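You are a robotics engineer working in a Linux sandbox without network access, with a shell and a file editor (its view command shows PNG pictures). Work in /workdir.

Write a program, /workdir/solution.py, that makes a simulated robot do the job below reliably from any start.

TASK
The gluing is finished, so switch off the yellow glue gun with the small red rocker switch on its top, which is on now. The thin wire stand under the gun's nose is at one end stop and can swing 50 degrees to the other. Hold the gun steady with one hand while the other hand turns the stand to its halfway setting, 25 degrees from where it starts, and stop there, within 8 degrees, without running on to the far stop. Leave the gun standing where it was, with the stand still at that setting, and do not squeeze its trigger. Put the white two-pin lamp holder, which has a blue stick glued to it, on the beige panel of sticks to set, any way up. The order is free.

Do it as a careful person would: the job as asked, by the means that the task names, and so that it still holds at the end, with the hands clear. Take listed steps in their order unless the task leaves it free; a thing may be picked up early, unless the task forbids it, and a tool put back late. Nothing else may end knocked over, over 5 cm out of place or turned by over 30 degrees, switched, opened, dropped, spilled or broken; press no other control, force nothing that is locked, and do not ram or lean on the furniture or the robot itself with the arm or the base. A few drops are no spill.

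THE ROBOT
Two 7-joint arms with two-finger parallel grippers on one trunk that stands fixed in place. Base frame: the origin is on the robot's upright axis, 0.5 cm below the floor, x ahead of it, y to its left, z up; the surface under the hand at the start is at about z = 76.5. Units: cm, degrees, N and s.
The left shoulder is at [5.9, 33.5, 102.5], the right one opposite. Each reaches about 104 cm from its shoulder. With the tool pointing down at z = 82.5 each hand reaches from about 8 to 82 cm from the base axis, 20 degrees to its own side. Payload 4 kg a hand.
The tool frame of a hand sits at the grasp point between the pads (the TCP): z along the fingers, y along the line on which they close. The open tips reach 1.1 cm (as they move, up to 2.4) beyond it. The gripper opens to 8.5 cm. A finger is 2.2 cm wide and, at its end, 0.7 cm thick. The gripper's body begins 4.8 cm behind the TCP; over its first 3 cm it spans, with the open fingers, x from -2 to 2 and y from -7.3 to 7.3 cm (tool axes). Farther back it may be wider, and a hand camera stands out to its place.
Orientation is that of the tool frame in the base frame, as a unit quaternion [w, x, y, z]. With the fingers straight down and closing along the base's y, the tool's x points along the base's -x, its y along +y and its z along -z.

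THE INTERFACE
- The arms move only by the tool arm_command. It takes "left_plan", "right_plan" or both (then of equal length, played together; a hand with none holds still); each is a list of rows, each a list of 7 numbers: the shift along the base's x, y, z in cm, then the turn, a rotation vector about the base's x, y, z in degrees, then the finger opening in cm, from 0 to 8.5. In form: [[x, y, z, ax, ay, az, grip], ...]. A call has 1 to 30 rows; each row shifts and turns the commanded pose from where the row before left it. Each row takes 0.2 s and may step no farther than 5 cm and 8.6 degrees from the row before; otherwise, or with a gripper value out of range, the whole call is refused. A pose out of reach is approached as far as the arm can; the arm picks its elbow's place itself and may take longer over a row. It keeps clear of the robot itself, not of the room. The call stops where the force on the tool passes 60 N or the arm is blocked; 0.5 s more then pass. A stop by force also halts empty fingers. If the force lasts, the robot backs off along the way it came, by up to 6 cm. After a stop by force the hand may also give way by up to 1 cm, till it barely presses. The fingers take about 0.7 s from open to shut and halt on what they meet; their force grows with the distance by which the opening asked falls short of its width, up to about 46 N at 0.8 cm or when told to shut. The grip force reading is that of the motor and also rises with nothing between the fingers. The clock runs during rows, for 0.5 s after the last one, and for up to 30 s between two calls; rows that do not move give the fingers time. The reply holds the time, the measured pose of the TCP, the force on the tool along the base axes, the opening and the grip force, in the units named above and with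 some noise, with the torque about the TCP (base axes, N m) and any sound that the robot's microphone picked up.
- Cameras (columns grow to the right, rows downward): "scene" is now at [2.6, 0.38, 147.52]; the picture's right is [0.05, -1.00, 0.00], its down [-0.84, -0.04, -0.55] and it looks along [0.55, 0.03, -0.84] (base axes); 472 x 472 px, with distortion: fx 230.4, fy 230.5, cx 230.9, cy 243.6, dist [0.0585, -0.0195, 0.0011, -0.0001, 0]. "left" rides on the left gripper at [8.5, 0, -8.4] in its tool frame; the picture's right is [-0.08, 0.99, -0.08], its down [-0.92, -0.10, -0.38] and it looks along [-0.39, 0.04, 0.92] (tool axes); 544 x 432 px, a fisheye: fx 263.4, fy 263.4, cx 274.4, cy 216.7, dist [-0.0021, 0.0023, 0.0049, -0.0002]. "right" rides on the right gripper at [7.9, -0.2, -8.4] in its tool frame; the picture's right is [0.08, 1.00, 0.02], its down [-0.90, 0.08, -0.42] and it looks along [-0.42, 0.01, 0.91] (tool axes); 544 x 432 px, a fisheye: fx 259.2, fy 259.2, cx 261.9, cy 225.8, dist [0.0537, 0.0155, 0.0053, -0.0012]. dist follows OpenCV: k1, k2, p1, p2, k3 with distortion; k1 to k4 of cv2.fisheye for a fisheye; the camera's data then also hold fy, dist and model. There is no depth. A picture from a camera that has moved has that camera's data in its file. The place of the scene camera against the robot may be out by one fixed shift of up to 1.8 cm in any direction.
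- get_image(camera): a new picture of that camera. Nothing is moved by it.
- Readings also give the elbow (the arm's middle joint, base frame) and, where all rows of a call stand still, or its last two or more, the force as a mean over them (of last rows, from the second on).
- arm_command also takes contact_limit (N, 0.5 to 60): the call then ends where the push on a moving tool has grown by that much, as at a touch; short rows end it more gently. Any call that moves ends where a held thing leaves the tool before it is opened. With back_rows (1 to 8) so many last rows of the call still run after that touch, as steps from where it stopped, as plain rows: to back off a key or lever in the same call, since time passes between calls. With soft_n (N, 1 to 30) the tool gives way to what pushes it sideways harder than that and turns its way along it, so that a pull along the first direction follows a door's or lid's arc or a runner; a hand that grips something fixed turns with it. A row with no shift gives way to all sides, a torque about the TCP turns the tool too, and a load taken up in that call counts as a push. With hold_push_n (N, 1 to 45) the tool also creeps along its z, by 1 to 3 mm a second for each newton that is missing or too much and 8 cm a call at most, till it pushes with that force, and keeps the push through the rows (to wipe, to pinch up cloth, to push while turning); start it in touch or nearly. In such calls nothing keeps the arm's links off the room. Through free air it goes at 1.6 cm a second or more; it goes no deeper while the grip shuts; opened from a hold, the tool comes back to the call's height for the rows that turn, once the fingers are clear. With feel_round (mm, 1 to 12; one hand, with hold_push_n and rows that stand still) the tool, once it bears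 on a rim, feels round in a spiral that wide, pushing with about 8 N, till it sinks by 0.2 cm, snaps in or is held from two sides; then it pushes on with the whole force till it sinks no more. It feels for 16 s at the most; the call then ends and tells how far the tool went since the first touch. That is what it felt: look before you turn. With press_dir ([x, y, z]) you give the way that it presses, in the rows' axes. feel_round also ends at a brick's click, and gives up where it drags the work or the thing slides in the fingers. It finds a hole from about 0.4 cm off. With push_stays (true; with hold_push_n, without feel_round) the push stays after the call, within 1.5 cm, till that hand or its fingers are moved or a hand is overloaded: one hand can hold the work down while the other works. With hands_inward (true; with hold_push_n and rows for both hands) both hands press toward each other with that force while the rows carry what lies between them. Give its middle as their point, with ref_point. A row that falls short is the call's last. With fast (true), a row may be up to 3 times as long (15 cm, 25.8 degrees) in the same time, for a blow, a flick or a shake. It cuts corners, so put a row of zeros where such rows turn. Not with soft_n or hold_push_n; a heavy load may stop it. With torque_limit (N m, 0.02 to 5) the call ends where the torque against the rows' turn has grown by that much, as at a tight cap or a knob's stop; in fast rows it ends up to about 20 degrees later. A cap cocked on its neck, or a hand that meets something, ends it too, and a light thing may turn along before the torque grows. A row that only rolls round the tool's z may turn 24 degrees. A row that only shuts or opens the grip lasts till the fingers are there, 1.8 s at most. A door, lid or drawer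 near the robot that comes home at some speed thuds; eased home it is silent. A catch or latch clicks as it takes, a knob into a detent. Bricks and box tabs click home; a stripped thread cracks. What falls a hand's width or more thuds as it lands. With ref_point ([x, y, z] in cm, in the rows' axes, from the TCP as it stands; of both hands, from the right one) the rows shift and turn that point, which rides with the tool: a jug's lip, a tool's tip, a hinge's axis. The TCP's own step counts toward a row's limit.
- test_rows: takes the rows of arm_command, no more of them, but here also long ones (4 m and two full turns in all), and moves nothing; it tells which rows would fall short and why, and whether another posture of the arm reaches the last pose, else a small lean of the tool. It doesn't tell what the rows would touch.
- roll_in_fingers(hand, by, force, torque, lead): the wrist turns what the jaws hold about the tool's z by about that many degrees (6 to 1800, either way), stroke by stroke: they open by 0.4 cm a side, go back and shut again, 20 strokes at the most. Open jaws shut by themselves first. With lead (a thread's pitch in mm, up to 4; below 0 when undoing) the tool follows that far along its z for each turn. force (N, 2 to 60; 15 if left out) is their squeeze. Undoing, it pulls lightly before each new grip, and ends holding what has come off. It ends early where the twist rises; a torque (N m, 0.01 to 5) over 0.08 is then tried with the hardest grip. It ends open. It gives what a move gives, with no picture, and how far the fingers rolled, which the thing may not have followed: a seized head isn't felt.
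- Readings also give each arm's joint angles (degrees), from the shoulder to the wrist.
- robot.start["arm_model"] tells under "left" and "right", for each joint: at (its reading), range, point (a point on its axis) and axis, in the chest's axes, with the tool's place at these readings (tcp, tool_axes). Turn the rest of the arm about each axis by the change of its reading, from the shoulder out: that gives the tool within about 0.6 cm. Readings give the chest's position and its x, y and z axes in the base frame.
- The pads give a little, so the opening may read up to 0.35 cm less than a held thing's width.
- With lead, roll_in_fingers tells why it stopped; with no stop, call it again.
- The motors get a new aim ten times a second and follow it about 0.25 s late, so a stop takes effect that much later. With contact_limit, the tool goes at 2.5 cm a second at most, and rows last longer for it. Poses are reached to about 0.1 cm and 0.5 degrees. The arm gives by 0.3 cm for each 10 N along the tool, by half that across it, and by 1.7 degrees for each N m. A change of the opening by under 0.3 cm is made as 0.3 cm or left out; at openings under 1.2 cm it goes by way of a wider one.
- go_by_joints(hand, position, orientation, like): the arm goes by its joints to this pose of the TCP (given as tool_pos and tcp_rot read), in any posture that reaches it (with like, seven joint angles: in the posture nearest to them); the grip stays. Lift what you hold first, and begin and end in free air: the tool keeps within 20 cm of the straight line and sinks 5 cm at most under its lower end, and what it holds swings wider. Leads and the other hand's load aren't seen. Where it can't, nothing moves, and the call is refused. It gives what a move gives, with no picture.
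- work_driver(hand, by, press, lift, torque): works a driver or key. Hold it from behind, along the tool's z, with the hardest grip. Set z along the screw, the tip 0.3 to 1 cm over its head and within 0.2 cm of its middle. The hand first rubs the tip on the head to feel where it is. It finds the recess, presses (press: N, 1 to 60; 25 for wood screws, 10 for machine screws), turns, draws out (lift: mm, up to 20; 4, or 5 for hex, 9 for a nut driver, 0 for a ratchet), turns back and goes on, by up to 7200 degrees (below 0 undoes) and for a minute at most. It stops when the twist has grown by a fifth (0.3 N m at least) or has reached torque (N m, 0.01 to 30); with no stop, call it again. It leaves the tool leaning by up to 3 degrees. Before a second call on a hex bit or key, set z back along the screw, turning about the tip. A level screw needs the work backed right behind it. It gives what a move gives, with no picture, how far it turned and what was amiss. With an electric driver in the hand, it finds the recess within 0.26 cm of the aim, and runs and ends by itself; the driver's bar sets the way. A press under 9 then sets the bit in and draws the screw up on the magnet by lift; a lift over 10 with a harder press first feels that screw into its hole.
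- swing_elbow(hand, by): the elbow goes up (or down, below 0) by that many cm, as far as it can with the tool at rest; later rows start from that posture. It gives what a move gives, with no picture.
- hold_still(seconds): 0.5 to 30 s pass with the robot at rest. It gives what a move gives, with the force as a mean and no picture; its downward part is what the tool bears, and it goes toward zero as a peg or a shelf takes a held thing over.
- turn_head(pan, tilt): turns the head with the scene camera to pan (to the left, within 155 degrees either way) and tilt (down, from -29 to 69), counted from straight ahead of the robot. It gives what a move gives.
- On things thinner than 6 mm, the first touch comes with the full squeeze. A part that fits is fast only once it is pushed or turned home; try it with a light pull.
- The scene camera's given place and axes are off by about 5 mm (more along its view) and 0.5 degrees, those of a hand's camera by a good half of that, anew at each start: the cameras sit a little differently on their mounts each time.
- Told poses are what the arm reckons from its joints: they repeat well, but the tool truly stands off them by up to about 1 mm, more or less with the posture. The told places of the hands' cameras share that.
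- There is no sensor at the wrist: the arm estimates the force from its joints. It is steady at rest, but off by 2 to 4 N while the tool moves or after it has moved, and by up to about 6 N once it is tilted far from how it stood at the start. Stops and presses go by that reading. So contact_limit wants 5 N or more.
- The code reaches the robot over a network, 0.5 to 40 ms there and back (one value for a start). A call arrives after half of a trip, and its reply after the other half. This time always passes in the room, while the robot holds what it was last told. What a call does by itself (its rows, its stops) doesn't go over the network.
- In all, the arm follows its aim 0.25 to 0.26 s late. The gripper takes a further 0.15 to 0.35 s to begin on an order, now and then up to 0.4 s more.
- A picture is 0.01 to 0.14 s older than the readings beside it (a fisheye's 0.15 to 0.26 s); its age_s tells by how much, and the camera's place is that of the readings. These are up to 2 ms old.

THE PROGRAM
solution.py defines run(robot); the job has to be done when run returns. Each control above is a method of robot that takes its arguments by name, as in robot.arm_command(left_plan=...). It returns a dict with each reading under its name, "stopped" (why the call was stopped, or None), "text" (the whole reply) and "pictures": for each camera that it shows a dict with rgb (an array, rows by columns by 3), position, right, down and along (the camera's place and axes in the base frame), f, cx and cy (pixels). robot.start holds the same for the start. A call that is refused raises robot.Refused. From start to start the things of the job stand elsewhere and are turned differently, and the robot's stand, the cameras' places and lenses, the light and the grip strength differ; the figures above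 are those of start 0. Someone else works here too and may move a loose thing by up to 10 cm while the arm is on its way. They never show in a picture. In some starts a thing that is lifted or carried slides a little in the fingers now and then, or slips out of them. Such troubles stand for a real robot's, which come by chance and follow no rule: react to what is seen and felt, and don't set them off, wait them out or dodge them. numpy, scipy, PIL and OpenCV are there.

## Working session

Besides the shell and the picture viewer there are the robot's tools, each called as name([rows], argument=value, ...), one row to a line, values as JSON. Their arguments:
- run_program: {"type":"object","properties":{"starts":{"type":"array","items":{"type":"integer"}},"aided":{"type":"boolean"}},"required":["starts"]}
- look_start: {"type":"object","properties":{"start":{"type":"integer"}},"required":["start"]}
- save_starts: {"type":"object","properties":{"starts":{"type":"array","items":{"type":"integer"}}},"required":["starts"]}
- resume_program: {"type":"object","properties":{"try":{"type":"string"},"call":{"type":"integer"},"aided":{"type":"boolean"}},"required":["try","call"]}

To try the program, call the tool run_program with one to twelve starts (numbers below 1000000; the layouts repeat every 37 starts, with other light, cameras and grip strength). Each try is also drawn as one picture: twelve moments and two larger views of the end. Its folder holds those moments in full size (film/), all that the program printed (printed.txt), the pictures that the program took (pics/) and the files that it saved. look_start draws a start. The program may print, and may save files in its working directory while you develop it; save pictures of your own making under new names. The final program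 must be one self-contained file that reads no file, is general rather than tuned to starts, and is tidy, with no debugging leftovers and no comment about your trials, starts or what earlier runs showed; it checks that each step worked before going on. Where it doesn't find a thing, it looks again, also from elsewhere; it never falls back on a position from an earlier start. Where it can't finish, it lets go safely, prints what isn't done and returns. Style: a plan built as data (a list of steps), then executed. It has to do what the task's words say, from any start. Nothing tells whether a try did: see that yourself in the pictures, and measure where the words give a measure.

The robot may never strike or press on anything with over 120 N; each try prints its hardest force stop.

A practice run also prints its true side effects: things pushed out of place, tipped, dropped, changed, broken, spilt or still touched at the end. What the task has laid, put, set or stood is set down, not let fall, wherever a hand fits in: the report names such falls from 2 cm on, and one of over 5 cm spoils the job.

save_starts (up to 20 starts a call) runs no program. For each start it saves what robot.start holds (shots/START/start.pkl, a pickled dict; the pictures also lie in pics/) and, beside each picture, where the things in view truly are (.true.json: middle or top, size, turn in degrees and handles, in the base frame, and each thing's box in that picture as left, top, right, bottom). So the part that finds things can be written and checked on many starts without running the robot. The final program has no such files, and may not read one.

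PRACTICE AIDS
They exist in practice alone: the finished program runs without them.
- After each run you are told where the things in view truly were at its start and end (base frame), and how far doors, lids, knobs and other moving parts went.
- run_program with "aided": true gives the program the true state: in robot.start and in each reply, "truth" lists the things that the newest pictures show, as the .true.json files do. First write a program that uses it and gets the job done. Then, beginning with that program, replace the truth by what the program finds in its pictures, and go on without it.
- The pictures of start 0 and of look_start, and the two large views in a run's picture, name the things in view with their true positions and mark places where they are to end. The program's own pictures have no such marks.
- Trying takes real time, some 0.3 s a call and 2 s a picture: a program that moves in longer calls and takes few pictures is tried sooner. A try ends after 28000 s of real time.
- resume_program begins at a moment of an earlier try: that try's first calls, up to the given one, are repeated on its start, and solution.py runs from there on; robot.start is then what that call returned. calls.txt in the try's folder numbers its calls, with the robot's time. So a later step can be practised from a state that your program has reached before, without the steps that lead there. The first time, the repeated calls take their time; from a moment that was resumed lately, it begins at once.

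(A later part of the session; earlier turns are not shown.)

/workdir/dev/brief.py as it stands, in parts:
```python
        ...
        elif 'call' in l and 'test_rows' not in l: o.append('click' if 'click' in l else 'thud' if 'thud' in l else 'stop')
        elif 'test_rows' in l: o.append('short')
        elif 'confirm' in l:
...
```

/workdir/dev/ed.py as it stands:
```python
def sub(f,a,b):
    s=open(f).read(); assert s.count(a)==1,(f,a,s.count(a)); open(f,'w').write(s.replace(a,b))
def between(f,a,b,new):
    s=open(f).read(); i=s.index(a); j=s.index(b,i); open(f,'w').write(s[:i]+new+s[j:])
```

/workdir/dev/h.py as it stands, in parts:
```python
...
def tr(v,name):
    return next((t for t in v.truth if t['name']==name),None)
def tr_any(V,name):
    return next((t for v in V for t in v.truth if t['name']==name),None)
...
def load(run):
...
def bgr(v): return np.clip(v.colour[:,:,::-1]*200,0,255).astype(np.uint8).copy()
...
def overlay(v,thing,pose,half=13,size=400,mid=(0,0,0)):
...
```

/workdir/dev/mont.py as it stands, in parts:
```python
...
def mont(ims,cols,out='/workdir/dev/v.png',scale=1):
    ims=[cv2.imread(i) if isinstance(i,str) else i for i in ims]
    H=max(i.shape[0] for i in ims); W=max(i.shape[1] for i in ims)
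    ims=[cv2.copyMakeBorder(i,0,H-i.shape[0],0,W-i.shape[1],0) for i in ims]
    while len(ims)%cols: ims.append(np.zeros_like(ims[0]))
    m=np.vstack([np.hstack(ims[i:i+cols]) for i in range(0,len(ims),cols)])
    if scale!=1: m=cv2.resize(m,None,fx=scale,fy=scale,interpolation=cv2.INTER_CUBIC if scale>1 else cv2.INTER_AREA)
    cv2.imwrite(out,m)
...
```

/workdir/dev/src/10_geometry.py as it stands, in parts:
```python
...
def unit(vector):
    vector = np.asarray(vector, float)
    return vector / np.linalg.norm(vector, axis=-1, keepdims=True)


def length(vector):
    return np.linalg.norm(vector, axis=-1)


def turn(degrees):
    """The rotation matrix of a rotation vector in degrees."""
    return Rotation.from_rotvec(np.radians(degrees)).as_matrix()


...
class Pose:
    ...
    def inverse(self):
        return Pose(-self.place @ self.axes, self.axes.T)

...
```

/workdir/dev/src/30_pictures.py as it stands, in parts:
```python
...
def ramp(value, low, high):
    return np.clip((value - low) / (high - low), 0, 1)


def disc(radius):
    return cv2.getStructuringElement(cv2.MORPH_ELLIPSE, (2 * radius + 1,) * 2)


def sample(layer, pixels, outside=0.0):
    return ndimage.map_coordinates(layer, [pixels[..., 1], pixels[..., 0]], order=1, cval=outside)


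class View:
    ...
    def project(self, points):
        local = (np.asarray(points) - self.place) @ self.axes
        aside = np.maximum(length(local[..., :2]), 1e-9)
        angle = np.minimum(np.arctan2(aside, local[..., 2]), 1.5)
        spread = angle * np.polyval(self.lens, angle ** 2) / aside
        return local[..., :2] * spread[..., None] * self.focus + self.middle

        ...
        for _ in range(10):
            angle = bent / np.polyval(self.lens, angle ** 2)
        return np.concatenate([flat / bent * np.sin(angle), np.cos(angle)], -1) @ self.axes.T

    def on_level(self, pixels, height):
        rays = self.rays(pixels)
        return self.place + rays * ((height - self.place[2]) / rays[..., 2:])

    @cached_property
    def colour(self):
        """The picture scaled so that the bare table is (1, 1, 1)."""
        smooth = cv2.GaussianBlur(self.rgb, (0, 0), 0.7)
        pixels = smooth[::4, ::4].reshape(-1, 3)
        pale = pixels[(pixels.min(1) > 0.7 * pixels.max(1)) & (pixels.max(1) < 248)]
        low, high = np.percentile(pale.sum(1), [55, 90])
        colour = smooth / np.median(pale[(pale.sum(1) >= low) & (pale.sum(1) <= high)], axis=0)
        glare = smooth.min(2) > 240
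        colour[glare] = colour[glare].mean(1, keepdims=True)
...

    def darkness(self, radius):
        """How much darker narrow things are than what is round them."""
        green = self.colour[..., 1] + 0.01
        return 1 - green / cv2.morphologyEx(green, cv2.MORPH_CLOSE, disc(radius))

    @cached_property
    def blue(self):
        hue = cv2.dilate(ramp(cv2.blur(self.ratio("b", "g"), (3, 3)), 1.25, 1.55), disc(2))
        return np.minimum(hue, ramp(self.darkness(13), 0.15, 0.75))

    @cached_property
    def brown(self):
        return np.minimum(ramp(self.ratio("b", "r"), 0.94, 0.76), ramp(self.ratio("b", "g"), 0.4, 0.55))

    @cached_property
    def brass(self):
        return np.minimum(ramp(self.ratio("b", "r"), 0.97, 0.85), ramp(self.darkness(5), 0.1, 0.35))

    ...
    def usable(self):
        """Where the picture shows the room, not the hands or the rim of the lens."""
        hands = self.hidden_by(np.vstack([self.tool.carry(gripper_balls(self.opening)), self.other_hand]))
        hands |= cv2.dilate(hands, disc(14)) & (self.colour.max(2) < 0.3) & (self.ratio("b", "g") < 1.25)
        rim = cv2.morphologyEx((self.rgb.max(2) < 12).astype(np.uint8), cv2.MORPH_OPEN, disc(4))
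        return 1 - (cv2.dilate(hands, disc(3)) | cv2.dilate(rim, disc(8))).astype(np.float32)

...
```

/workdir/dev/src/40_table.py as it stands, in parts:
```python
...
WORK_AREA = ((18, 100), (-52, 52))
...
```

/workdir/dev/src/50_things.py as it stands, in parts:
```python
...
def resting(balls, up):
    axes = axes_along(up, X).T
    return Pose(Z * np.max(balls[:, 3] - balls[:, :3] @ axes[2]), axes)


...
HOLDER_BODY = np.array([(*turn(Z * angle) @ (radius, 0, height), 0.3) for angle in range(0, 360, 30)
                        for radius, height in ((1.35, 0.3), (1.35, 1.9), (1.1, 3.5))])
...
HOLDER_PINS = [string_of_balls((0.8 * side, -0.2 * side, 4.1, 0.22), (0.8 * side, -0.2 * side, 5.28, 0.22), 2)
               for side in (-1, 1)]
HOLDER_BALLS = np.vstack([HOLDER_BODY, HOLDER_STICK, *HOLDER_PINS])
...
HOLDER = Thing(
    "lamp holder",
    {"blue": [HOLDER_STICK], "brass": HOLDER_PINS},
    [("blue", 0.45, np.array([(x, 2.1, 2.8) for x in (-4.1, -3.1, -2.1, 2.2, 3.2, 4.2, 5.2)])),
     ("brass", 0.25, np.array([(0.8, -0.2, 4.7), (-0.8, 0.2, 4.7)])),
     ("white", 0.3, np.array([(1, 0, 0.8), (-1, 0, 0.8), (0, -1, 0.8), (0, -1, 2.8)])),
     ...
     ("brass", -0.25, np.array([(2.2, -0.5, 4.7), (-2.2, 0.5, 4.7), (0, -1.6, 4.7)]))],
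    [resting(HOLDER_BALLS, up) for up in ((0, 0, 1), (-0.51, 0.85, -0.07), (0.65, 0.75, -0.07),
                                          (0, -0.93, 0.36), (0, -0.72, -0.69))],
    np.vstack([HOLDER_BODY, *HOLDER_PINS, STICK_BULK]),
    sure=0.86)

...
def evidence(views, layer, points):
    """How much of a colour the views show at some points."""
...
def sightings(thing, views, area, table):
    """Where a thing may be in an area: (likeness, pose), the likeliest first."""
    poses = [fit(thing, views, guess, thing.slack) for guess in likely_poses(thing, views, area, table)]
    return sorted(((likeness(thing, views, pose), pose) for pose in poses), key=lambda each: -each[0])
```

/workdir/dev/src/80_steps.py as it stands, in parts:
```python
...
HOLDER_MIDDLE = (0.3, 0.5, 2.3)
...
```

```bash
cd /workdir/dev && python brief.py 020 && grep -n -E "sight lamp|==|!!" ../runs/020_start10/log.txt | head -40; ls ../runs/020_start10
```

```text
020_start10 L.76/.66 L.98/.74 L.65/.64 L.69/.63 L.73/.7 L.65/.62 L.79/.75 L.56/.54 !!'the lamp holder is not to be seen@shot 20 call 88 L.66/.65 L.72/.61 L.74/.7 L.82/.74 L.59/.57 L.53/.52 !!'the lamp holder is not to be seen@shot 43 call 191 L.66/.66 L.73/.61 L.66/.64 L.73/.69 short short short short short short short short short short short short short short short short short short short short short short short short short short short short short short short short short short short short short short short short short short short short short short short short short short short short short short short short short short short short short short short short short short short short short short short short short short short short short short short short short short short short short short short short short short short short short short short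 short short short short short short short short short short short short short short short short short short short short short short short short short short short short short short short short short short short short short short short short short short short short short short short short short short short short short short short short short short short short short short short short short short short short short short short short short short short short short short short short short short short short short short short short short short short short short short short short short short short short short short short short short short short short short short short short short short short short short !!'the left hand has no free way within its reach@shot 66 call 294 L.65/.65 L.71/.62 L.74/.7 short L.77/.75 L.66/.63 L.54/.51 !!'the lamp holder is not to be seen@shot 84 call 584 L.65/.65 L.74/.72 L.73/.61 L.54/.53 L.83/.68 L.62/.62 !!'the lamp holder is not to be seen@shot 107 call 688 L.66/.64 L.71/.64 L.64/.61 L.59/.53 L.55/.51 !!'the lamp holder is not to be seen@shot 130 call 791 s1.75,0.25,1.5=0.2 g0.93 stop g0.95 s1.5,0.25,0.25=-0.0 g0.92 click g0.73 s2.25,0.25,0.5=0.0 s30.25,31,31.5=30.0 s25.25,24.25,25.5=23.7 s24.75,24.5,25=24.6
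020_start11 L.76/.69 L.98/.74 L.71/.67 L.73/.71 L.57/.57 L.65/.56 short short L.68/.67 L.57/.57 L.56/.51 !!'the lamp holder is not to be seen@shot 20 call 88 L.7/.68 L.73/.69 L.65/.56 short short short short short L.52/.52 L.55/.53 L.56/.49 !!'the lamp holder is not to be seen@shot 46 call 208 L.69/.65 L.69/.68 L.56/.55 L.64/.6 short short short short short L.67/.67 L.57/.53 !!'the lamp holder is not to be seen@shot 69 call 316 L.71/.69 L.72/.69 L.62/.56 L.66/.66 short short short short short short short short short short short short short short short short short short short short short short short short short short short short short short short short short short short short short short short short short short short short short short short short short short short short short short short short short short short short short short short short short short short short short short short short short short short short short short short short short short short short short short short short short short short L.56/.51 L.55/.51 !!'the lamp holder is not to be seen@shot 92 call 424 L.7/.66 L.7/.69 L.64/.55 short short L.55/.54 L.55/.51 !!'the lamp holder is not to be seen@shot 115 call 618 L.7/.66 L.73/.72 L.64/.6 short short short short short L.58/.55 L.56/.52 !!'the lamp holder is not to be seen@shot 135 call 708 s2.25,0.25,1.75=0.1 g0.92 click g0.74 s-1.5,-2.5,1.25=0.0 s35.75,32,34.75=34.1 s23.75,23,24.25=23.6 s25.75,27,27.25=27.0
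020_start12 L.73/.71 L.98/.74 L.72/.71 L.74/.71 L.73/.73 L.7/.69 L.47/.46 L.61/.53 !!'the lamp holder is not to be seen@shot 20 call 88 L.72/.71 L.73/.71 L.72/.69 L.74/.69 L.7/.69 L.64/.63 L.73/.69 !!'the lamp holder is not to be seen@shot 43 call 191 L.71/.71 L.69/.69 L.72/.71 L.73/.7 L.65/.54 L.49/.47 !!'the lamp holder is not to be seen@shot 69 call 309 L.71/.71 L.71/.71 L.73/.71 L.71/.7 L.73/.69 L.52/.51 L.46/.45 !!'the lamp holder is not to be seen@shot 92 call 412 L.72/.7 L.74/.71 L.74/.71 L.7/.69 L.67/.55 L.64/.59 !!'the lamp holder is not to be seen@shot 118 call 530 L.71/.7 L.71/.71 L.73/.69 L.58/.57 L.7/.69 !!'the lamp holder is not to be seen@shot 141 call 633 s1.25,-2,0.25=0.2 g0.92 click g0.71 s0.75,-1.75,-1=0.0 s35.25,33,35.5=35.5 s22.5,19.75,20.75=20.4 s22.75,19.25,20.5=21.0 s29.5,28.25,30.5=29.9 s24.25,20.25,24.25=23.5 s24.5,26,27.5=26.6
020_start14 L.68/.66 L.98/.74 L.68/.63 L.73/.69 L.6/.58 L.73/.71 L.61/.53 !!'the lamp holder is not to be seen@shot 20 call 89 L.63/.62 L.7/.67 L.67/.67 short L.62/.6 L.58/.53 !!'the lamp holder is not to be seen@shot 40 call 177 L.66/.66 L.69/.68 L.59/.56 L.58/.55 L.7/.69 L.73/.73 !!'the lamp holder is not to be seen@shot 60 call 266 L.66/.65 L.73/.72 L.68/.66 short L.63/.62 !!'the lamp holder is not to be seen@shot 83 call 369 L.66/.63 L.73/.68 L.66/.65 L.72/.72 L.58/.51 L.6/.57 !!'the lamp holder is not to be seen@shot 100 call 443 L.67/.66 L.68/.68 L.61/.55 L.56/.56 L.73/.67 !!'the lamp holder is not to be seen@shot 123 call 546 s0.75,1,1.75=0.1 g0.96 click g0.73 s2,1.25,1.75=0.0 s31.75,31,32.75=31.2 push_s(d1.67 c0.16 top7.2) s19.75,18.75,19.5=18.1 s21.5,20.5,21=20.1 s22.75,21.25,22=21.2 s22,21.75,22.25=21.7
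1:== raise the hands t 0.0 shot 0 call 0
3:== look for the lamp holder and the panel t 19.7 shot 0 call 4
8:== look closely at the lamp holder t 49.4 shot 8 call 28
9:   sight lamp holder [0.76 0.66 0.65 0.62] [75.02 18.28 76.6 ] up [-0.   -0.02  1.  ]
10:   sight lamp holder [0.98 0.74 0.67 0.66] [75.03 18.21 76.58] up [ 0.   -0.03  1.  ]
12:== pick up the lamp holder t 69.0 shot 11 call 43
17:== look for the lamp holder and the panel t 105.2 shot 12 call 63
22:== look closely at the lamp holder t 136.1 shot 20 call 88
23:   sight lamp holder [0.65 0.64 0.64 0.61] [60.95 -8.3  80.33] up [-0.   -0.71 -0.71]
24:   sight lamp holder [0.69 0.63 0.6  0.59] [61.35 -4.21 78.36] up [-0.01 -0.9   0.43]
25:   sight lamp holder [0.73 0.7  0.69 0.69] [91.2  43.29 80.68] up [-0.01 -0.72 -0.7 ]
26:   sight lamp holder [0.65 0.62 0.62 0.55] [44.23  1.99 78.56] up [-0.48  0.87 -0.11]
27:   sight lamp holder [0.79 0.75 0.74 0.69] [46.03  9.61 78.62] up [ 0.66  0.75 -0.11]
28:   sight lamp holder [0.56 0.54 0.51 0.45] [77.46 -9.86 78.59] up [-0.53  0.85 -0.05]
29:!! Trouble('the lamp holder is not to be seen')
31:== look for the lamp holder and the panel t 218.8 shot 35 call 167
36:== look closely at the lamp holder t 253.4 shot 43 call 191
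37:   sight lamp holder [0.66 0.65 0.65 0.56] [ 60.17 -10.81  77.9 ] up [ 0.   -0.95  0.31]
38:   sight lamp holder [0.72 0.61 0.59 0.55] [61.44 -4.35 78.49] up [-0.01 -0.89  0.46]
39:   sight lamp holder [0.74 0.7  0.69 0.69] [79.33 44.15 78.17] up [ 0.01 -0.96  0.29]
40:   sight lamp holder [0.82 0.74 0.73 0.69] [46.16  9.58 78.64] up [ 0.63  0.76 -0.13]
41:   sight lamp holder [0.59 0.57 0.56 0.54] [45.56  6.98 76.38] up [-0.02 -0.15  0.99]
42:   sight lamp holder [0.53 0.52 0.51 0.48] [77.42 -9.88 78.59] up [-0.52  0.86 -0.02]
43:!! Trouble('the lamp holder is not to be seen')
45:== look for the lamp holder and the panel t 338.4 shot 58 call 270
50:== look closely at the lamp holder t 373.7 shot 66 call 294
51:   sight lamp holder [0.66 0.66 0.62 0.59] [ 60.24 -10.76  77.83] up [ 0.   -0.94  0.33]
52:   sight lamp holder [0.73 0.61 0.6  0.56] [61.43 -4.36 78.5 ] up [-0.01 -0.89  0.46]
53:   sight lamp holder [0.66 0.64 0.63 0.62] [43.17  2.11 78.59] up [-0.52  0.85 -0.08]
54:   sight lamp holder [0.73 0.69 0.69 0.67] [79.45 44.23 78.15] up [ 0.01 -0.96  0.3 ]
267:!! Trouble('the left hand has no free way within its reach')
269:== look for the lamp holder and the panel t 435.4 shot 76 call 560
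274:== look closely at the lamp holder t 467.2 shot 84 call 584
275:   sight lamp holder [0.65 0.65 0.64 0.64] [62.29 -4.52 77.8 ] up [ 0.03 -0.92  0.39]
276:   sight lamp holder [0.71 0.62 0.62 0.58] [61.42 -4.19 78.38] up [-0.03 -0.9   0.43]
277:   sight lamp holder [0.74 0.7  0.68 0.67] [91.13 43.33 80.68] up [-0.01 -0.69 -0.72]
279:   sight lamp holder [0.77 0.75 0.69 0.68] [45.94  9.89 78.44] up [ 0.64  0.77 -0.02]
280:   sight lamp holder [0.66 0.63 0.6  0.55] [44.27  1.98 78.63] up [-0.49  0.86 -0.11]
281:   sight lamp holder [0.54 0.51 0.51 0.5 ] [77.55 -9.76 78.51] up [-0.53  0.85 -0.02]
282:!! Trouble('the lamp holder is not to be seen')
calls.txt
film
film.png
heights107.npy
heights130.npy
heights150.npy
heights20.npy
heights43.npy
heights66.npy
heights8.npy
heights84.npy
log.txt
pics
printed.txt
shots.pkl
solution.py
```

```bash
cd /workdir/dev && cat > t22.py <<'E'
from h import *
ims=[]
for s in (10,11,12,14):
    V=load(f'020_start{s}')
    print(s,len(V),V.table)
    last=None
    for i,v in enumerate(V[:26]):
        t=tr(v,'lamp holder')
        if t and (last is None or t['centre']!=last): print(i,{k:t[k] for k in t if k not in('box','name')}); last=t['centre']
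E
python t22.py; cat mont.py t16.py
```

```text
10 177 76.62015901988538
0 {'centre': [75.3, 18.7, 79.3], 'size': [3.3, 4.3, 5.5], 'yaw': 151.0, 'tilt': 180, 'foot_top_z': [76.6, 82.1]}
12 {'centre': [45.0, 4.3, 78.7], 'size': [3.3, 4.3, 5.5], 'yaw': 145.0, 'tilt': 107, 'foot_top_z': [75.5, 81.8]}
11 177 76.83833113223194
0 {'centre': [71.8, 14.0, 79.6], 'size': [3.3, 4.3, 5.5], 'yaw': 166.0, 'tilt': 180, 'foot_top_z': [76.8, 82.3]}
12 {'centre': [34.0, 10.3, 79.2], 'size': [3.3, 4.3, 5.5], 'yaw': -15.0, 'tilt': 90, 'foot_top_z': [76.5, 81.8]}
12 192 76.94379188117149
0 {'centre': [75.6, 18.1, 79.5], 'size': [3.3, 4.3, 5.5], 'yaw': 178.0, 'tilt': 180, 'foot_top_z': [76.7, 82.2]}
12 {'centre': [39.0, 10.5, 78.7], 'size': [3.3, 4.3, 5.5], 'yaw': 132.0, 'tilt': 90, 'foot_top_z': [76.0, 81.3]}
14 171 76.7454626454738
0 {'centre': [77.6, 10.7, 79.3], 'size': [3.3, 4.3, 5.5], 'yaw': 169.0, 'tilt': 180, 'foot_top_z': [76.6, 82.1]}
12 {'centre': [37.2, 2.8, 78.7], 'size': [3.3, 4.3, 5.5], 'yaw': 106.0, 'tilt': 95, 'foot_top_z': [75.8, 81.6]}
import sys,cv2,numpy as np
def mont(ims,cols,out='/workdir/dev/v.png',scale=1):
    ims=[cv2.imread(i) if isinstance(i,str) else i for i in ims]
    H=max(i.shape[0] for i in ims); W=max(i.shape[1] for i in ims)
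    ims=[cv2.copyMakeBorder(i,0,H-i.shape[0],0,W-i.shape[1],0) for i in ims]
    while len(ims)%cols: ims.append(np.zeros_like(ims[0]))
    m=np.vstack([np.hstack(ims[i:i+cols]) for i in range(0,len(ims),cols)])
    if scale!=1: m=cv2.resize(m,None,fx=scale,fy=scale,interpolation=cv2.INTER_CUBIC if scale>1 else cv2.INTER_AREA)
    cv2.imwrite(out,m)
if __name__=='__main__':
    ims=[cv2.imread(f) for f in sys.argv[3:]]
    ims=[i[::-1,::-1].copy() if ('left' in f or 'right' in f) else i for i,f in zip(ims,sys.argv[3:])]
    mont(ims,int(sys.argv[1]),scale=float(sys.argv[2]))
from h import *
ims=[]
def lay(v,l):
    im=bgr(v); m=getattr(v,l); im[v.usable<.5]//=2; im[v.usable<.5]+=np.array([40,0,40],np.uint8)
    cv2.drawContours(im,cv2.findContours((m>.5).astype(np.uint8),1,1)[0],-1,(0,255,0),1); return cv2.resize(im,None,fx=.85,fy=.85,interpolation=cv2.INTER_AREA)
if __name__=='__main__':
  V=load('018_start7'); W=load('018_start2')
  mont([lay(V[27],'blue'),lay(V[13],'beige'),lay(V[14],'beige'),lay(W[12],'blue'),lay(W[13],'beige'),lay(W[14],'beige'),lay(V[54],'beige'),lay(V[55],'beige'),lay(V[56],'beige')],3)
```

```bash
cd /workdir/dev && sed -i "s/elif 'test_rows' in l: o.append('short')/elif 'test_rows' in l: o.append('short') if o[-1:]!=['short'] else 0/" brief.py && cat > t22.py <<'E'
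from h import *
ims=[]
def crop(v,p,half=8,size=300):
    c=v.project(p); s=260*half/length(v.place-p); k=size/2/s
    M=np.array([[k,0,size/2-c[0]*k],[0,k,size/2-c[1]*k]])
    return cv2.warpAffine(bgr(v),M,(size,size),flags=cv2.INTER_CUBIC)
if __name__=='__main__':
  for s in (10,11,12,14):
    V=load(f'020_start{s}')
    p=np.array(tr_any(V[12:20],'lamp holder')['centre'])
    ok=[i for i in range(12,130) if sample(V[i].usable,V[i].project(p)[None])[0]>.9 and unit(p-V[i].place)@V[i].axes[:,2]>.7]
    ok.sort(key=lambda i:length(V[i].place-p)); sel=[]
    for i in ok:
        if all(length(V[i].place-V[j].place)>8 for j in sel): sel.append(i)
    print(s,[(i,round(length(V[i].place-p))) for i in sel[:5]])
    ims+=[crop(V[i],p) for i in sel[:5]]
  mont(ims,5)
E
python t22.py
```

```text
10 [(110, 27), (50, 30), (51, 33), (53, 34), (29, 43)]
11 [(103, 25), (27, 30), (33, 31), (122, 33), (57, 34)]
12 [(105, 31), (56, 32), (129, 33), (80, 37), (106, 41)]
14 [(103, 28), (64, 34), (113, 37), (68, 45), (96, 45)]
```

View /workdir/dev/v.png

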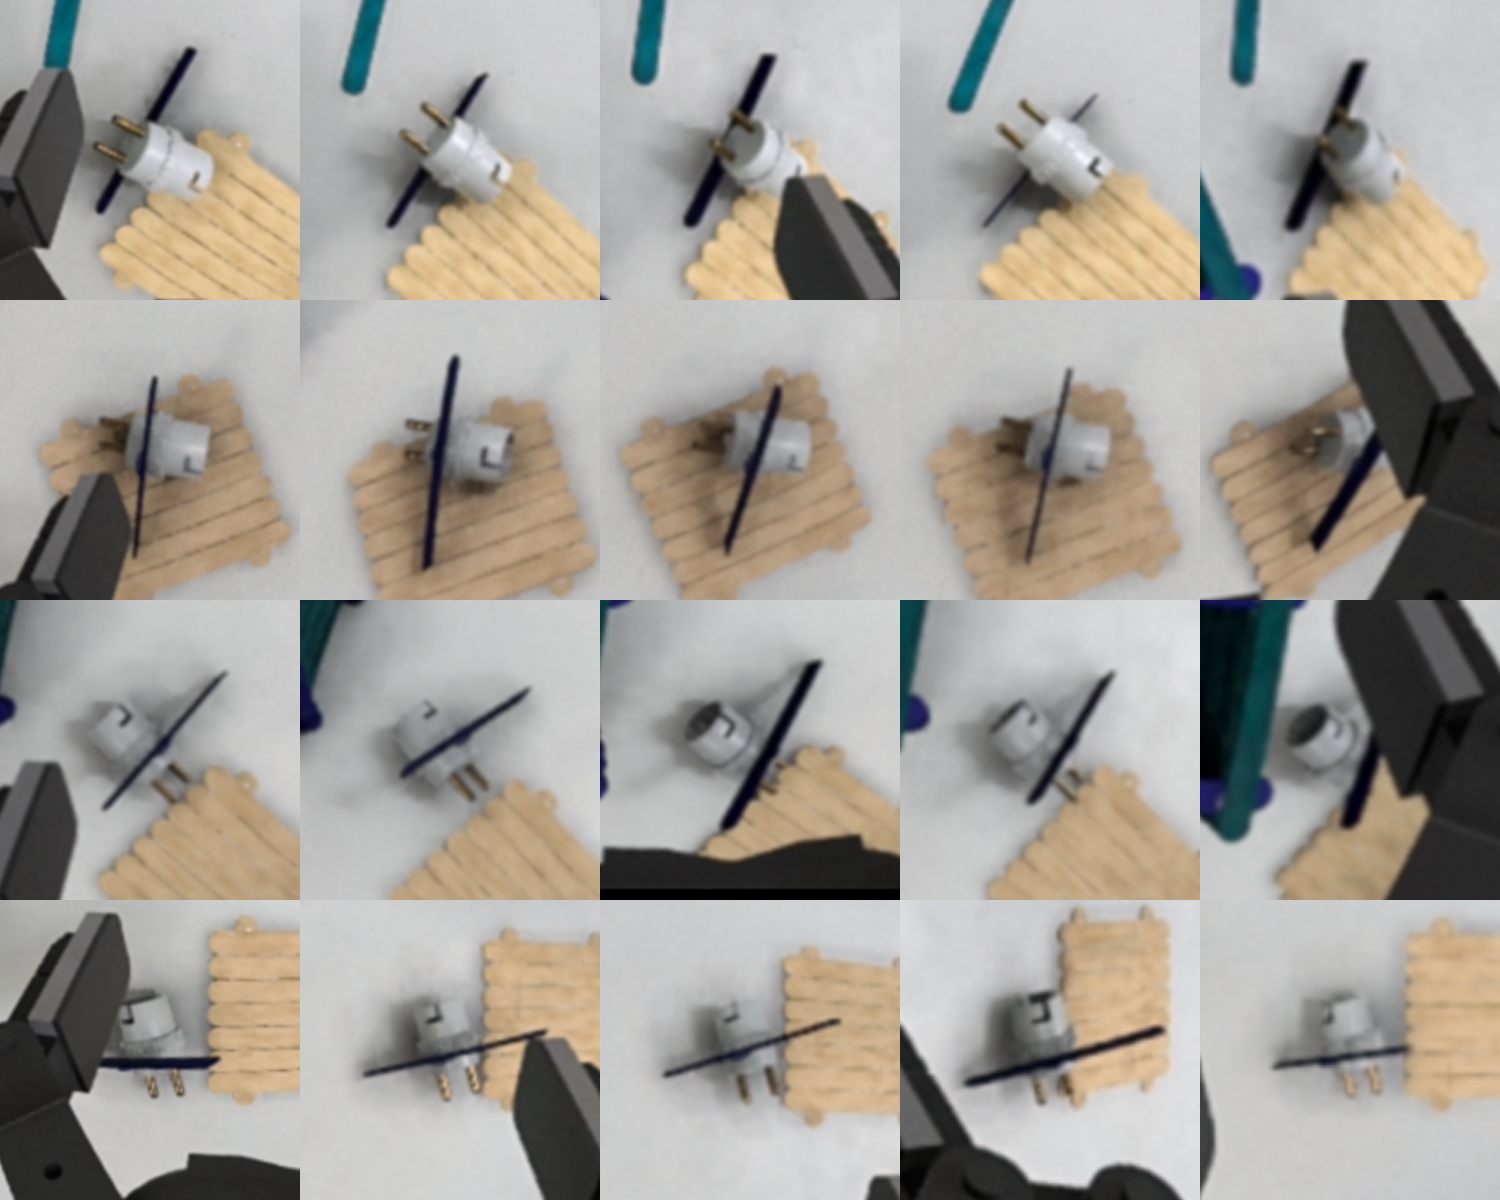

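```bash
cd /workdir/dev && cat > t23.py <<'E'
from t22 import *
def cropl(v,p,half=8,size=260):
    c=v.project(p); s=260*half/length(v.place-p); k=size/2/s
    M=np.array([[k,0,size/2-c[0]*k],[0,k,size/2-c[1]*k]])
    L=(np.dstack([v.blue,v.white*.3,v.brass])*255*v.usable[...,None]).astype(np.uint8)
    return cv2.warpAffine(L,M,(size,size),flags=cv2.INTER_LINEAR)
SEL={10:[110,50,53],11:[103,27,122],12:[105,56,129],14:[103,64,113]}
if __name__=='__main__':
  ims=[]
  for s,sel in SEL.items():
    V=load(f'020_start{s}')
    p=np.array(tr_any(V[12:20],'lamp holder')['centre'])
    for i in sel: ims+=[crop(V[i],p,size=260),cropl(V[i],p)]
  mont(ims,6)
E
python t23.py
```

```text
(no output)
```

View /workdir/dev/v.png

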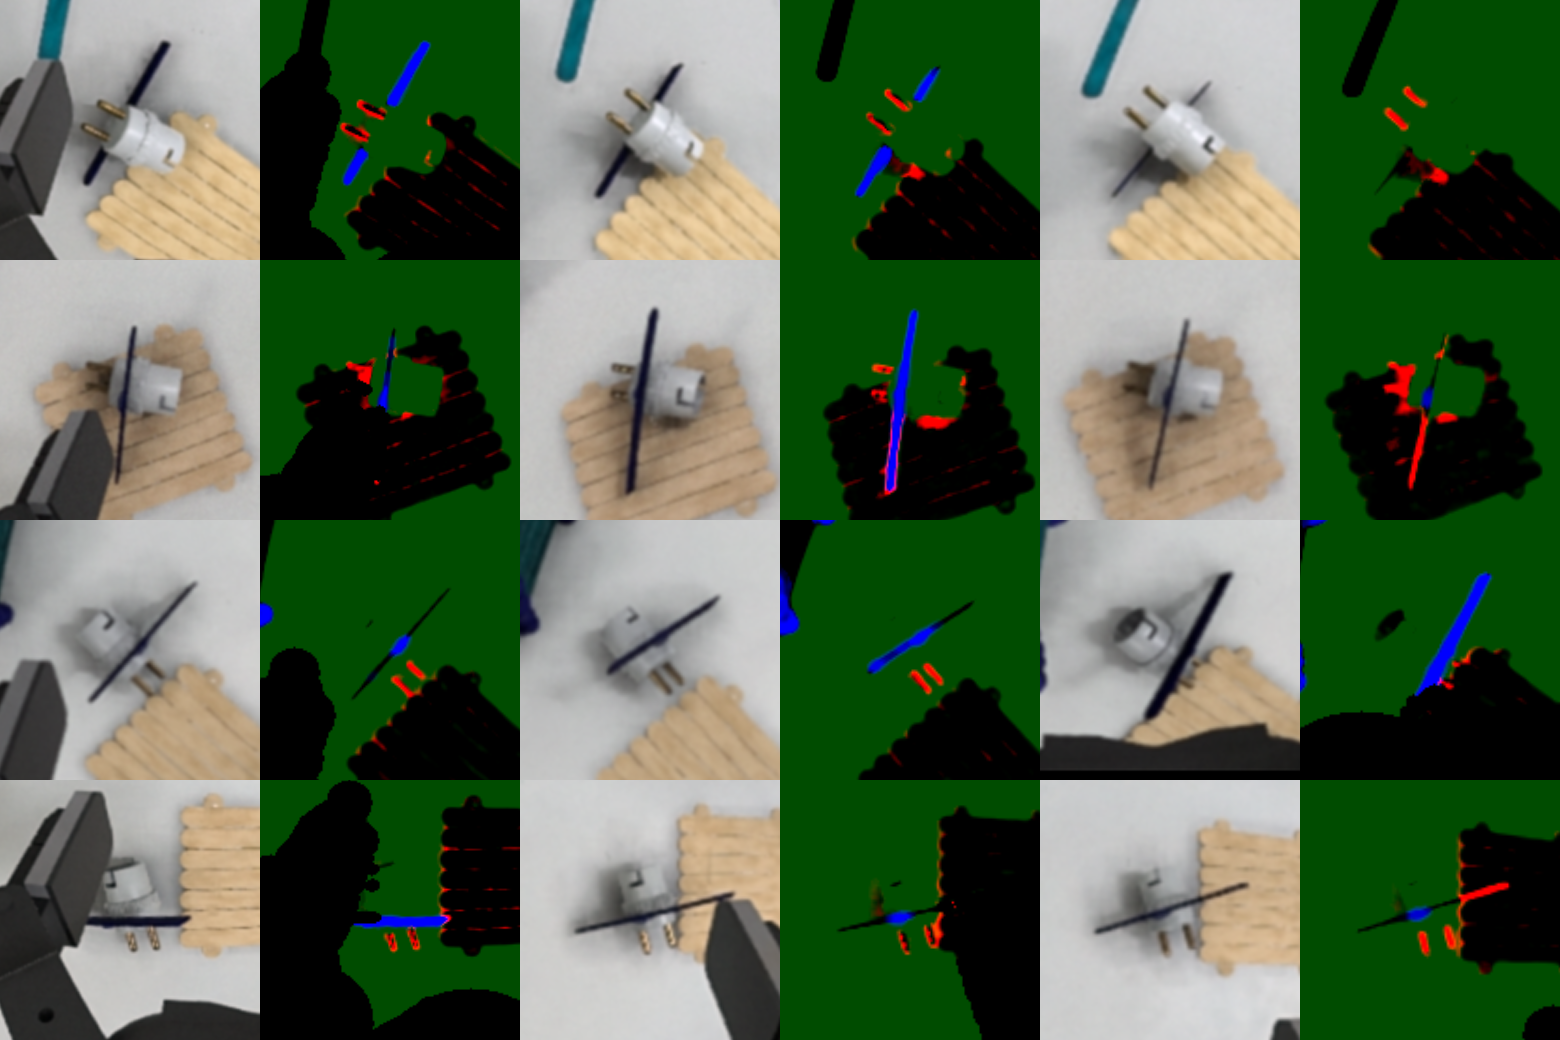

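```bash
cd /workdir/dev && cat > t24.py <<'E'
from t23 import *
def lay2(v):
    c=v.colour+.01; t=c/cv2.morphologyEx(c,cv2.MORPH_CLOSE,disc(13)); d=1-t[...,1]
    w=ramp(d,.25,.6)
    hue=cv2.GaussianBlur(w*(t[...,2]-t[...,1]),(0,0),2)/(cv2.GaussianBlur(w*d,(0,0),2)+.01)
    hr=cv2.GaussianBlur(w*(t[...,0]-t[...,1]),(0,0),2)/(cv2.GaussianBlur(w*d,(0,0),2)+.01)
    return hue,hr,d
def cropl(v,p,half=8,size=260):
    c=v.project(p); s=260*half/length(v.place-p); k=size/2/s
    M=np.array([[k,0,size/2-c[0]*k],[0,k,size/2-c[1]*k]])
    hue,hr,d=lay2(v)
    L=cv2.applyColorMap(np.clip(128+hue*128/.15,0,255).astype(np.uint8),cv2.COLORMAP_JET)*ramp(d,.15,.6)[...,None]
    return cv2.warpAffine(L.astype(np.uint8),M,(size,size),flags=cv2.INTER_LINEAR)
ims=[]
for s,sel in SEL.items():
    V=load(f'020_start{s}')
    p=np.array(tr_any(V[12:20],'lamp holder')['centre'])
    for i,h in zip([sel[0],sel[2],16],(8,8,35)): ims+=[crop(V[i],p,h,size=260),cropl(V[i],p,h)]
mont(ims,6)
E
python t24.py
```

```text
(no output)
```

View /workdir/dev/v.png

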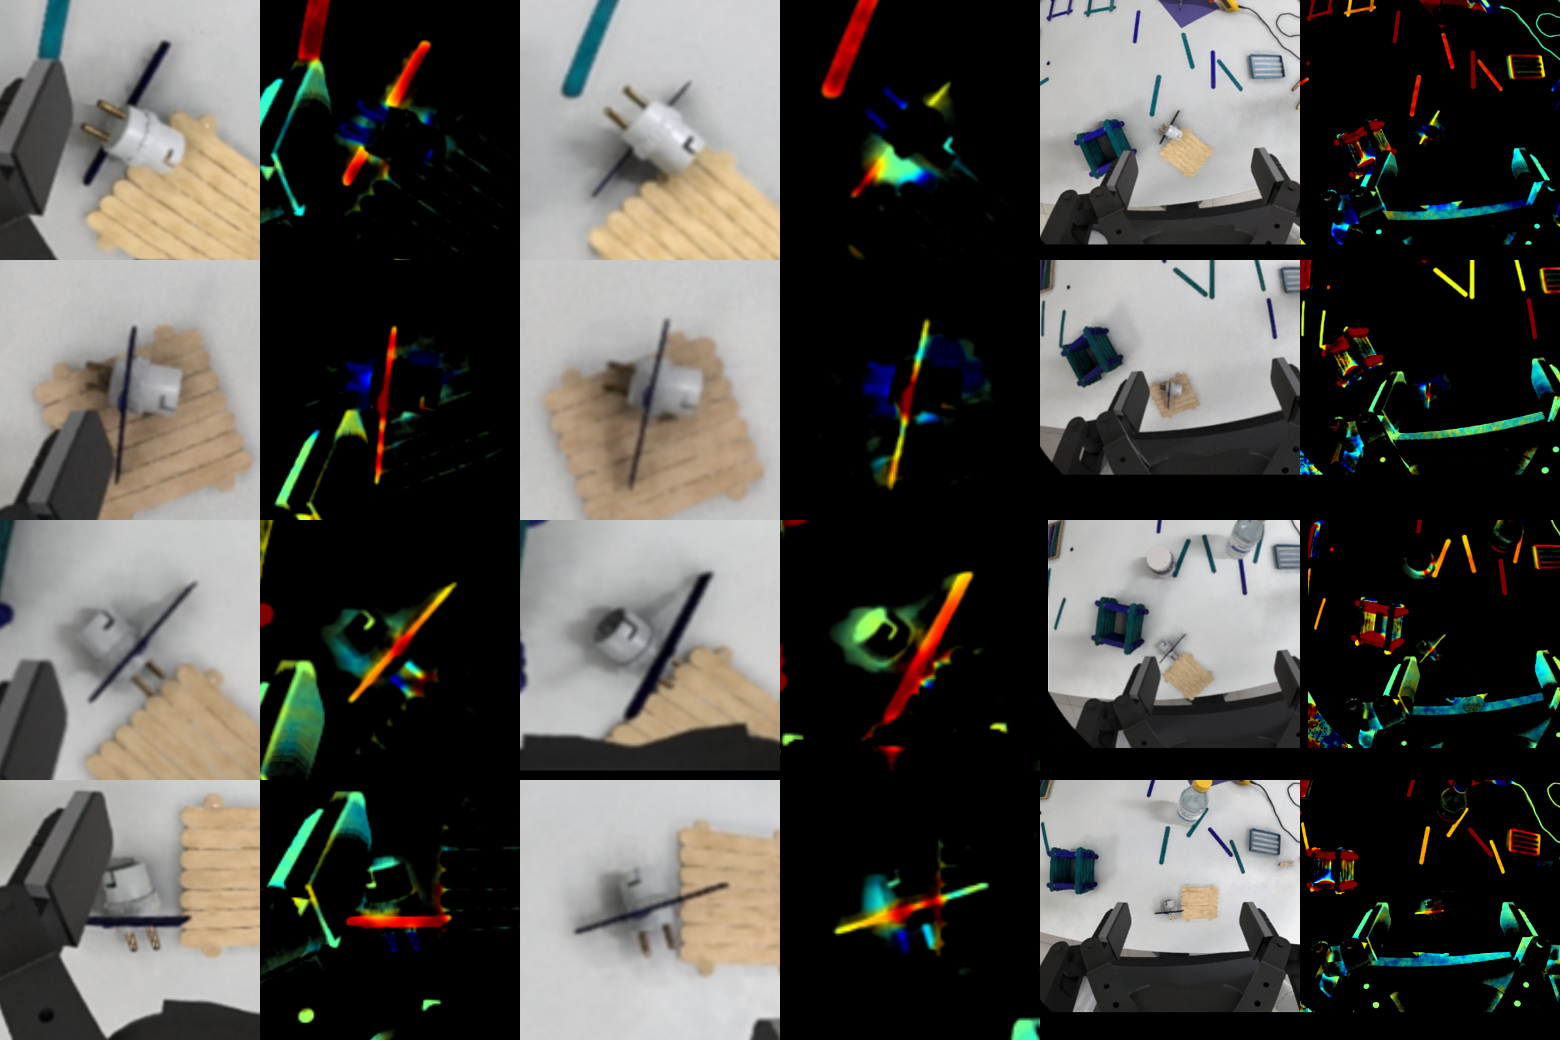

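```bash
cd /workdir/dev && cp -r src src_bak_020 && cat t18.py && cat > t25.py <<'E'
from h import *
from scipy.optimize import minimize
R=np.random.default_rng(0)
for com in ((.03,.1,2.0),(.03,.1,2.6),(.05,.2,3)):
    out={}
    for _ in range(300):
        u=unit(R.normal(size=3))
        f=lambda u:np.max(HOLDER_BALLS[:,3]-(HOLDER_BALLS[:,:3]-com)@unit(u))
        for it in range(300):
            c=unit(u+.02*R.normal(size=(30,3))); c=np.vstack([u,c]); h=np.max(HOLDER_BALLS[:,3]-c@(HOLDER_BALLS[:,:3]-com).T,1); u=c[h.argmin()]
        k=tuple(np.round(u,1)+0); out[k]=out.get(k,0)+1
    print(com,sorted([(n,tuple(map(float,k))) for k,n in out.items()])[::-1][:12])
E
python t25.py
```

```text
from h import *
for r in RUNS:
    V=load(r); H=true_holder(V[12:15]); G=true_gun(V[8:12]); ar=lambda p:[(m-13,m+13) for m in p.place[:2]]
    s=sightings(HOLDER,V[12:15],ar(H),V.table); f=sightings(HOLDER,V[:8],WORK_AREA,V.table); g=sightings(GUN,V[8:11],ar(G),V.table); p=sightings(PANEL,V[:8],WORK_AREA,V.table)
    print(r,np.array([s[0][0],s[1][0],f[0][0],f[1][0],g[0][0],p[0][0]]),err(s[0][1],H,(0,0,3))[:3],length(f[0][1].place-H.place).round(1),err(g[0][1],G),p[0][1].place-tr_any(V,'stick panel')['centre'])
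for r,k in (('018_start7',54),('018_start2',28)):
    V=load(r); W=V[k:k+3]; H=true_holder(W); s=sightings(HOLDER,W,ar(H),V.table); p=sightings(PANEL,W,ar(H),V.table); q=sightings(PANEL,V[13:15],ar(H),V.table); c=tr_any(V,'stick panel')['centre']
    print(np.array([s[0][0],s[1][0],p[0][0],q[0][0]]),err(s[0][1],H,(0,0,3)),p[0][1].place-c,q[0][1].place-c,[[int(borne_out(PANEL,V[13:15],p[0][1].shifted(d*u))) for d in(0,1,2,3,4)] for u in(X,-X,Y,-Y)])
(0.03, 0.1, 2.0) [(56, (0.6, 0.8, -0.2)), (55, (0.0, 0.0, 1.0)), (53, (-0.5, 0.9, -0.2)), (44, (0.0, -0.9, 0.4)), (43, (0.0, -0.7, -0.7)), (24, (-0.3, 1.0, -0.1)), (23, (0.3, 1.0, -0.1)), (2, (0.4, -0.4, 0.8))]
(0.03, 0.1, 2.6) [(70, (0.6, 0.8, -0.2)), (58, (0.0, -0.7, -0.7)), (46, (0.0, -0.9, 0.4)), (41, (-0.5, 0.9, -0.2)), (29, (0.3, 1.0, -0.1)), (23, (0.0, 0.0, 1.0)), (20, (-0.3, 1.0, -0.1)), (7, (-0.4, -0.4, 0.9)), (3, (0.6, -0.2, 0.8)), (1, (0.4, -0.4, 0.8)), (1, (-0.5, -0.1, 0.9)), (1, (-0.6, 0.2, 0.8))]
(0.05, 0.2, 3) [(72, (0.0, -0.7, -0.7)), (67, (-0.5, 0.9, -0.2)), (43, (0.0, -0.9, 0.4)), (33, (0.6, 0.8, -0.2)), (24, (0.6, 0.7, -0.4)), (16, (-0.3, 1.0, -0.1)), (13, (0.3, 1.0, -0.1)), (12, (0.2, 0.8, -0.5)), (11, (0.0, 0.0, 1.0)), (4, (0.6, -0.2, 0.8)), (3, (-0.5, -0.1, 0.9)), (2, (-0.6, 0.2, 0.8))]
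```

```bash
cd /workdir/dev && python - <<'E'
from ed import *
f='src/30_pictures.py'
between(f,'    def darkness(self, radius):','    @cached_property\n    def brown','''    def darkness(self, radius):
        """How much darker narrow things are than what is round them, in red, green and blue."""
        colour = self.colour + 0.01
        return cv2.split(1 - colour / cv2.morphologyEx(colour, cv2.MORPH_CLOSE, disc(radius)))

    @cached_property
    def blue(self):
        """Dark blue sticks, also when seen on edge."""
        dark = self.darkness(13)
        red, green, blue = (cv2.GaussianBlur(each * ramp(dark[1], 0.25, 0.6), (0, 0), 2) + 0.01 for each in dark)
        hue = np.minimum(ramp(blue / green, 1.01, 0.97), ramp(red / green, 1.12, 1.04))
        return np.minimum(hue, ramp(dark[1], 0.2, 0.6))

''')
sub(f,'ramp(self.darkness(5), 0.1, 0.35)','ramp(self.darkness(5)[1], 0.1, 0.35)')
f='src/50_things.py'
between(f,'    [resting(HOLDER_BALLS, up) for up','    np.vstack([HOLDER_BODY, *HOLDER_PINS, STICK','''    [resting(HOLDER_BALLS, up) for up in (Z, (0, -0.93, 0.36), (0, -0.72, -0.69),
                                          *(turn(Z * roll) @ Y for roll in range(-40, 36, 15)))],
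''')
sub(f,'    sure=0.86)','    sure=0.86,\n    slack=(1, 1, 0.3, 5, 5, 10))')
E
cat > t26.py <<'E'
from h import *
import re
def overviews(run):
    return [int(re.search(r'shot (\d+)',l)[1]) for l in open(f'/workdir/runs/{run}/log.txt') if l.startswith('== look for')]
def rep(S,c):
    d=np.array([length(p(HOLDER_MIDDLE)-c) for s,p in S]); sc=np.array([s for s,p in S])
    t=sc[d<1.6].max(initial=0); n=sc[(d>=1.6)&(d<9)].max(initial=0); w=sc[d>=9].max(initial=0)
    return 'T%.2f n%.2f w%.2f'%(t,n,w)
if __name__=='__main__':
  ims=[]
  for s,sel in {10:[[50,51,52],[53,54,55]],11:[[103,27,122]],12:[[105,56,129]],14:[[103,64,113]]}.items():
    run=f'020_start{s}'; V=load(run); c=np.array(tr_any(V[12:20],'lamp holder')['centre'])
    o=[]; t=time.time()
    for k in overviews(run)[:4]:
        cc=np.array(tr_any(V[k:k+8],'lamp holder')['centre']); o.append(rep(sightings(HOLDER,V[k:k+8],WORK_AREA,V.table),cc))
    print(s,o,time.time()-t)
    for q in sel:
        W=[V[i] for i in q]; S=sightings(HOLDER,W,[(m-13,m+13) for m in c[:2]],V.table); P=S[0][1]
        print('   close',rep(S,c),P.inverse()(c),P.axes[2],np.array([evidence(W,l,P(q)).mean() for l,w,q in HOLDER.marks]))
        ims+=[overlay(v,HOLDER,P,8,260,HOLDER_MIDDLE) for v in W]
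  mont(ims,6)
E
python t26.py
```

```text
10 ['T0.83 n0.69 w0.70', 'T0.80 n0.54 w0.71', 'T0.80 n0.00 w0.71', 'T0.74 n0.00 w0.70'] 45.328508615493774
   close T0.88 n0.91 w0.64 [0.37 2.57 3.88] [-0.28 -0.38  0.88] [0.82 0.98 0.98 0.   0.  ]
   close T0.78 n0.67 w0.65 [0.22 0.36 2.81] [ 0.   -0.94  0.33] [0.74 0.98 0.98 0.09 0.33]
11 ['T0.85 n0.71 w0.69', 'T0.70 n0.00 w0.70', 'T0.73 n0.00 w0.69', 'T0.76 n0.00 w0.70'] 43.6899688243866
   close T0.88 n0.00 w0.68 [0.14 0.61 2.61] [-0.41  0.91  0.05] [0.91 0.98 0.98 0.   0.26]
12 ['T0.80 n0.70 w0.73', 'T0.81 n0.57 w0.71', 'T0.81 n0.53 w0.71', 'T0.76 n0.57 w0.72'] 40.57680869102478
   close T0.92 n0.62 w0.00 [0.2  0.42 2.8 ] [-0.53  0.85  0.01] [0.98 0.93 0.98 0.16 0.11]
14 ['T0.77 n0.66 w0.69', 'T0.64 n0.00 w0.70', 'T0.66 n0.00 w0.70', 'T0.66 n0.00 w0.69'] 39.30198907852173
   close T0.85 n0.68 w0.00 [0.13 0.32 2.82] [0.59 0.8  0.03] [0.86 0.96 0.98 0.   0.28]
```

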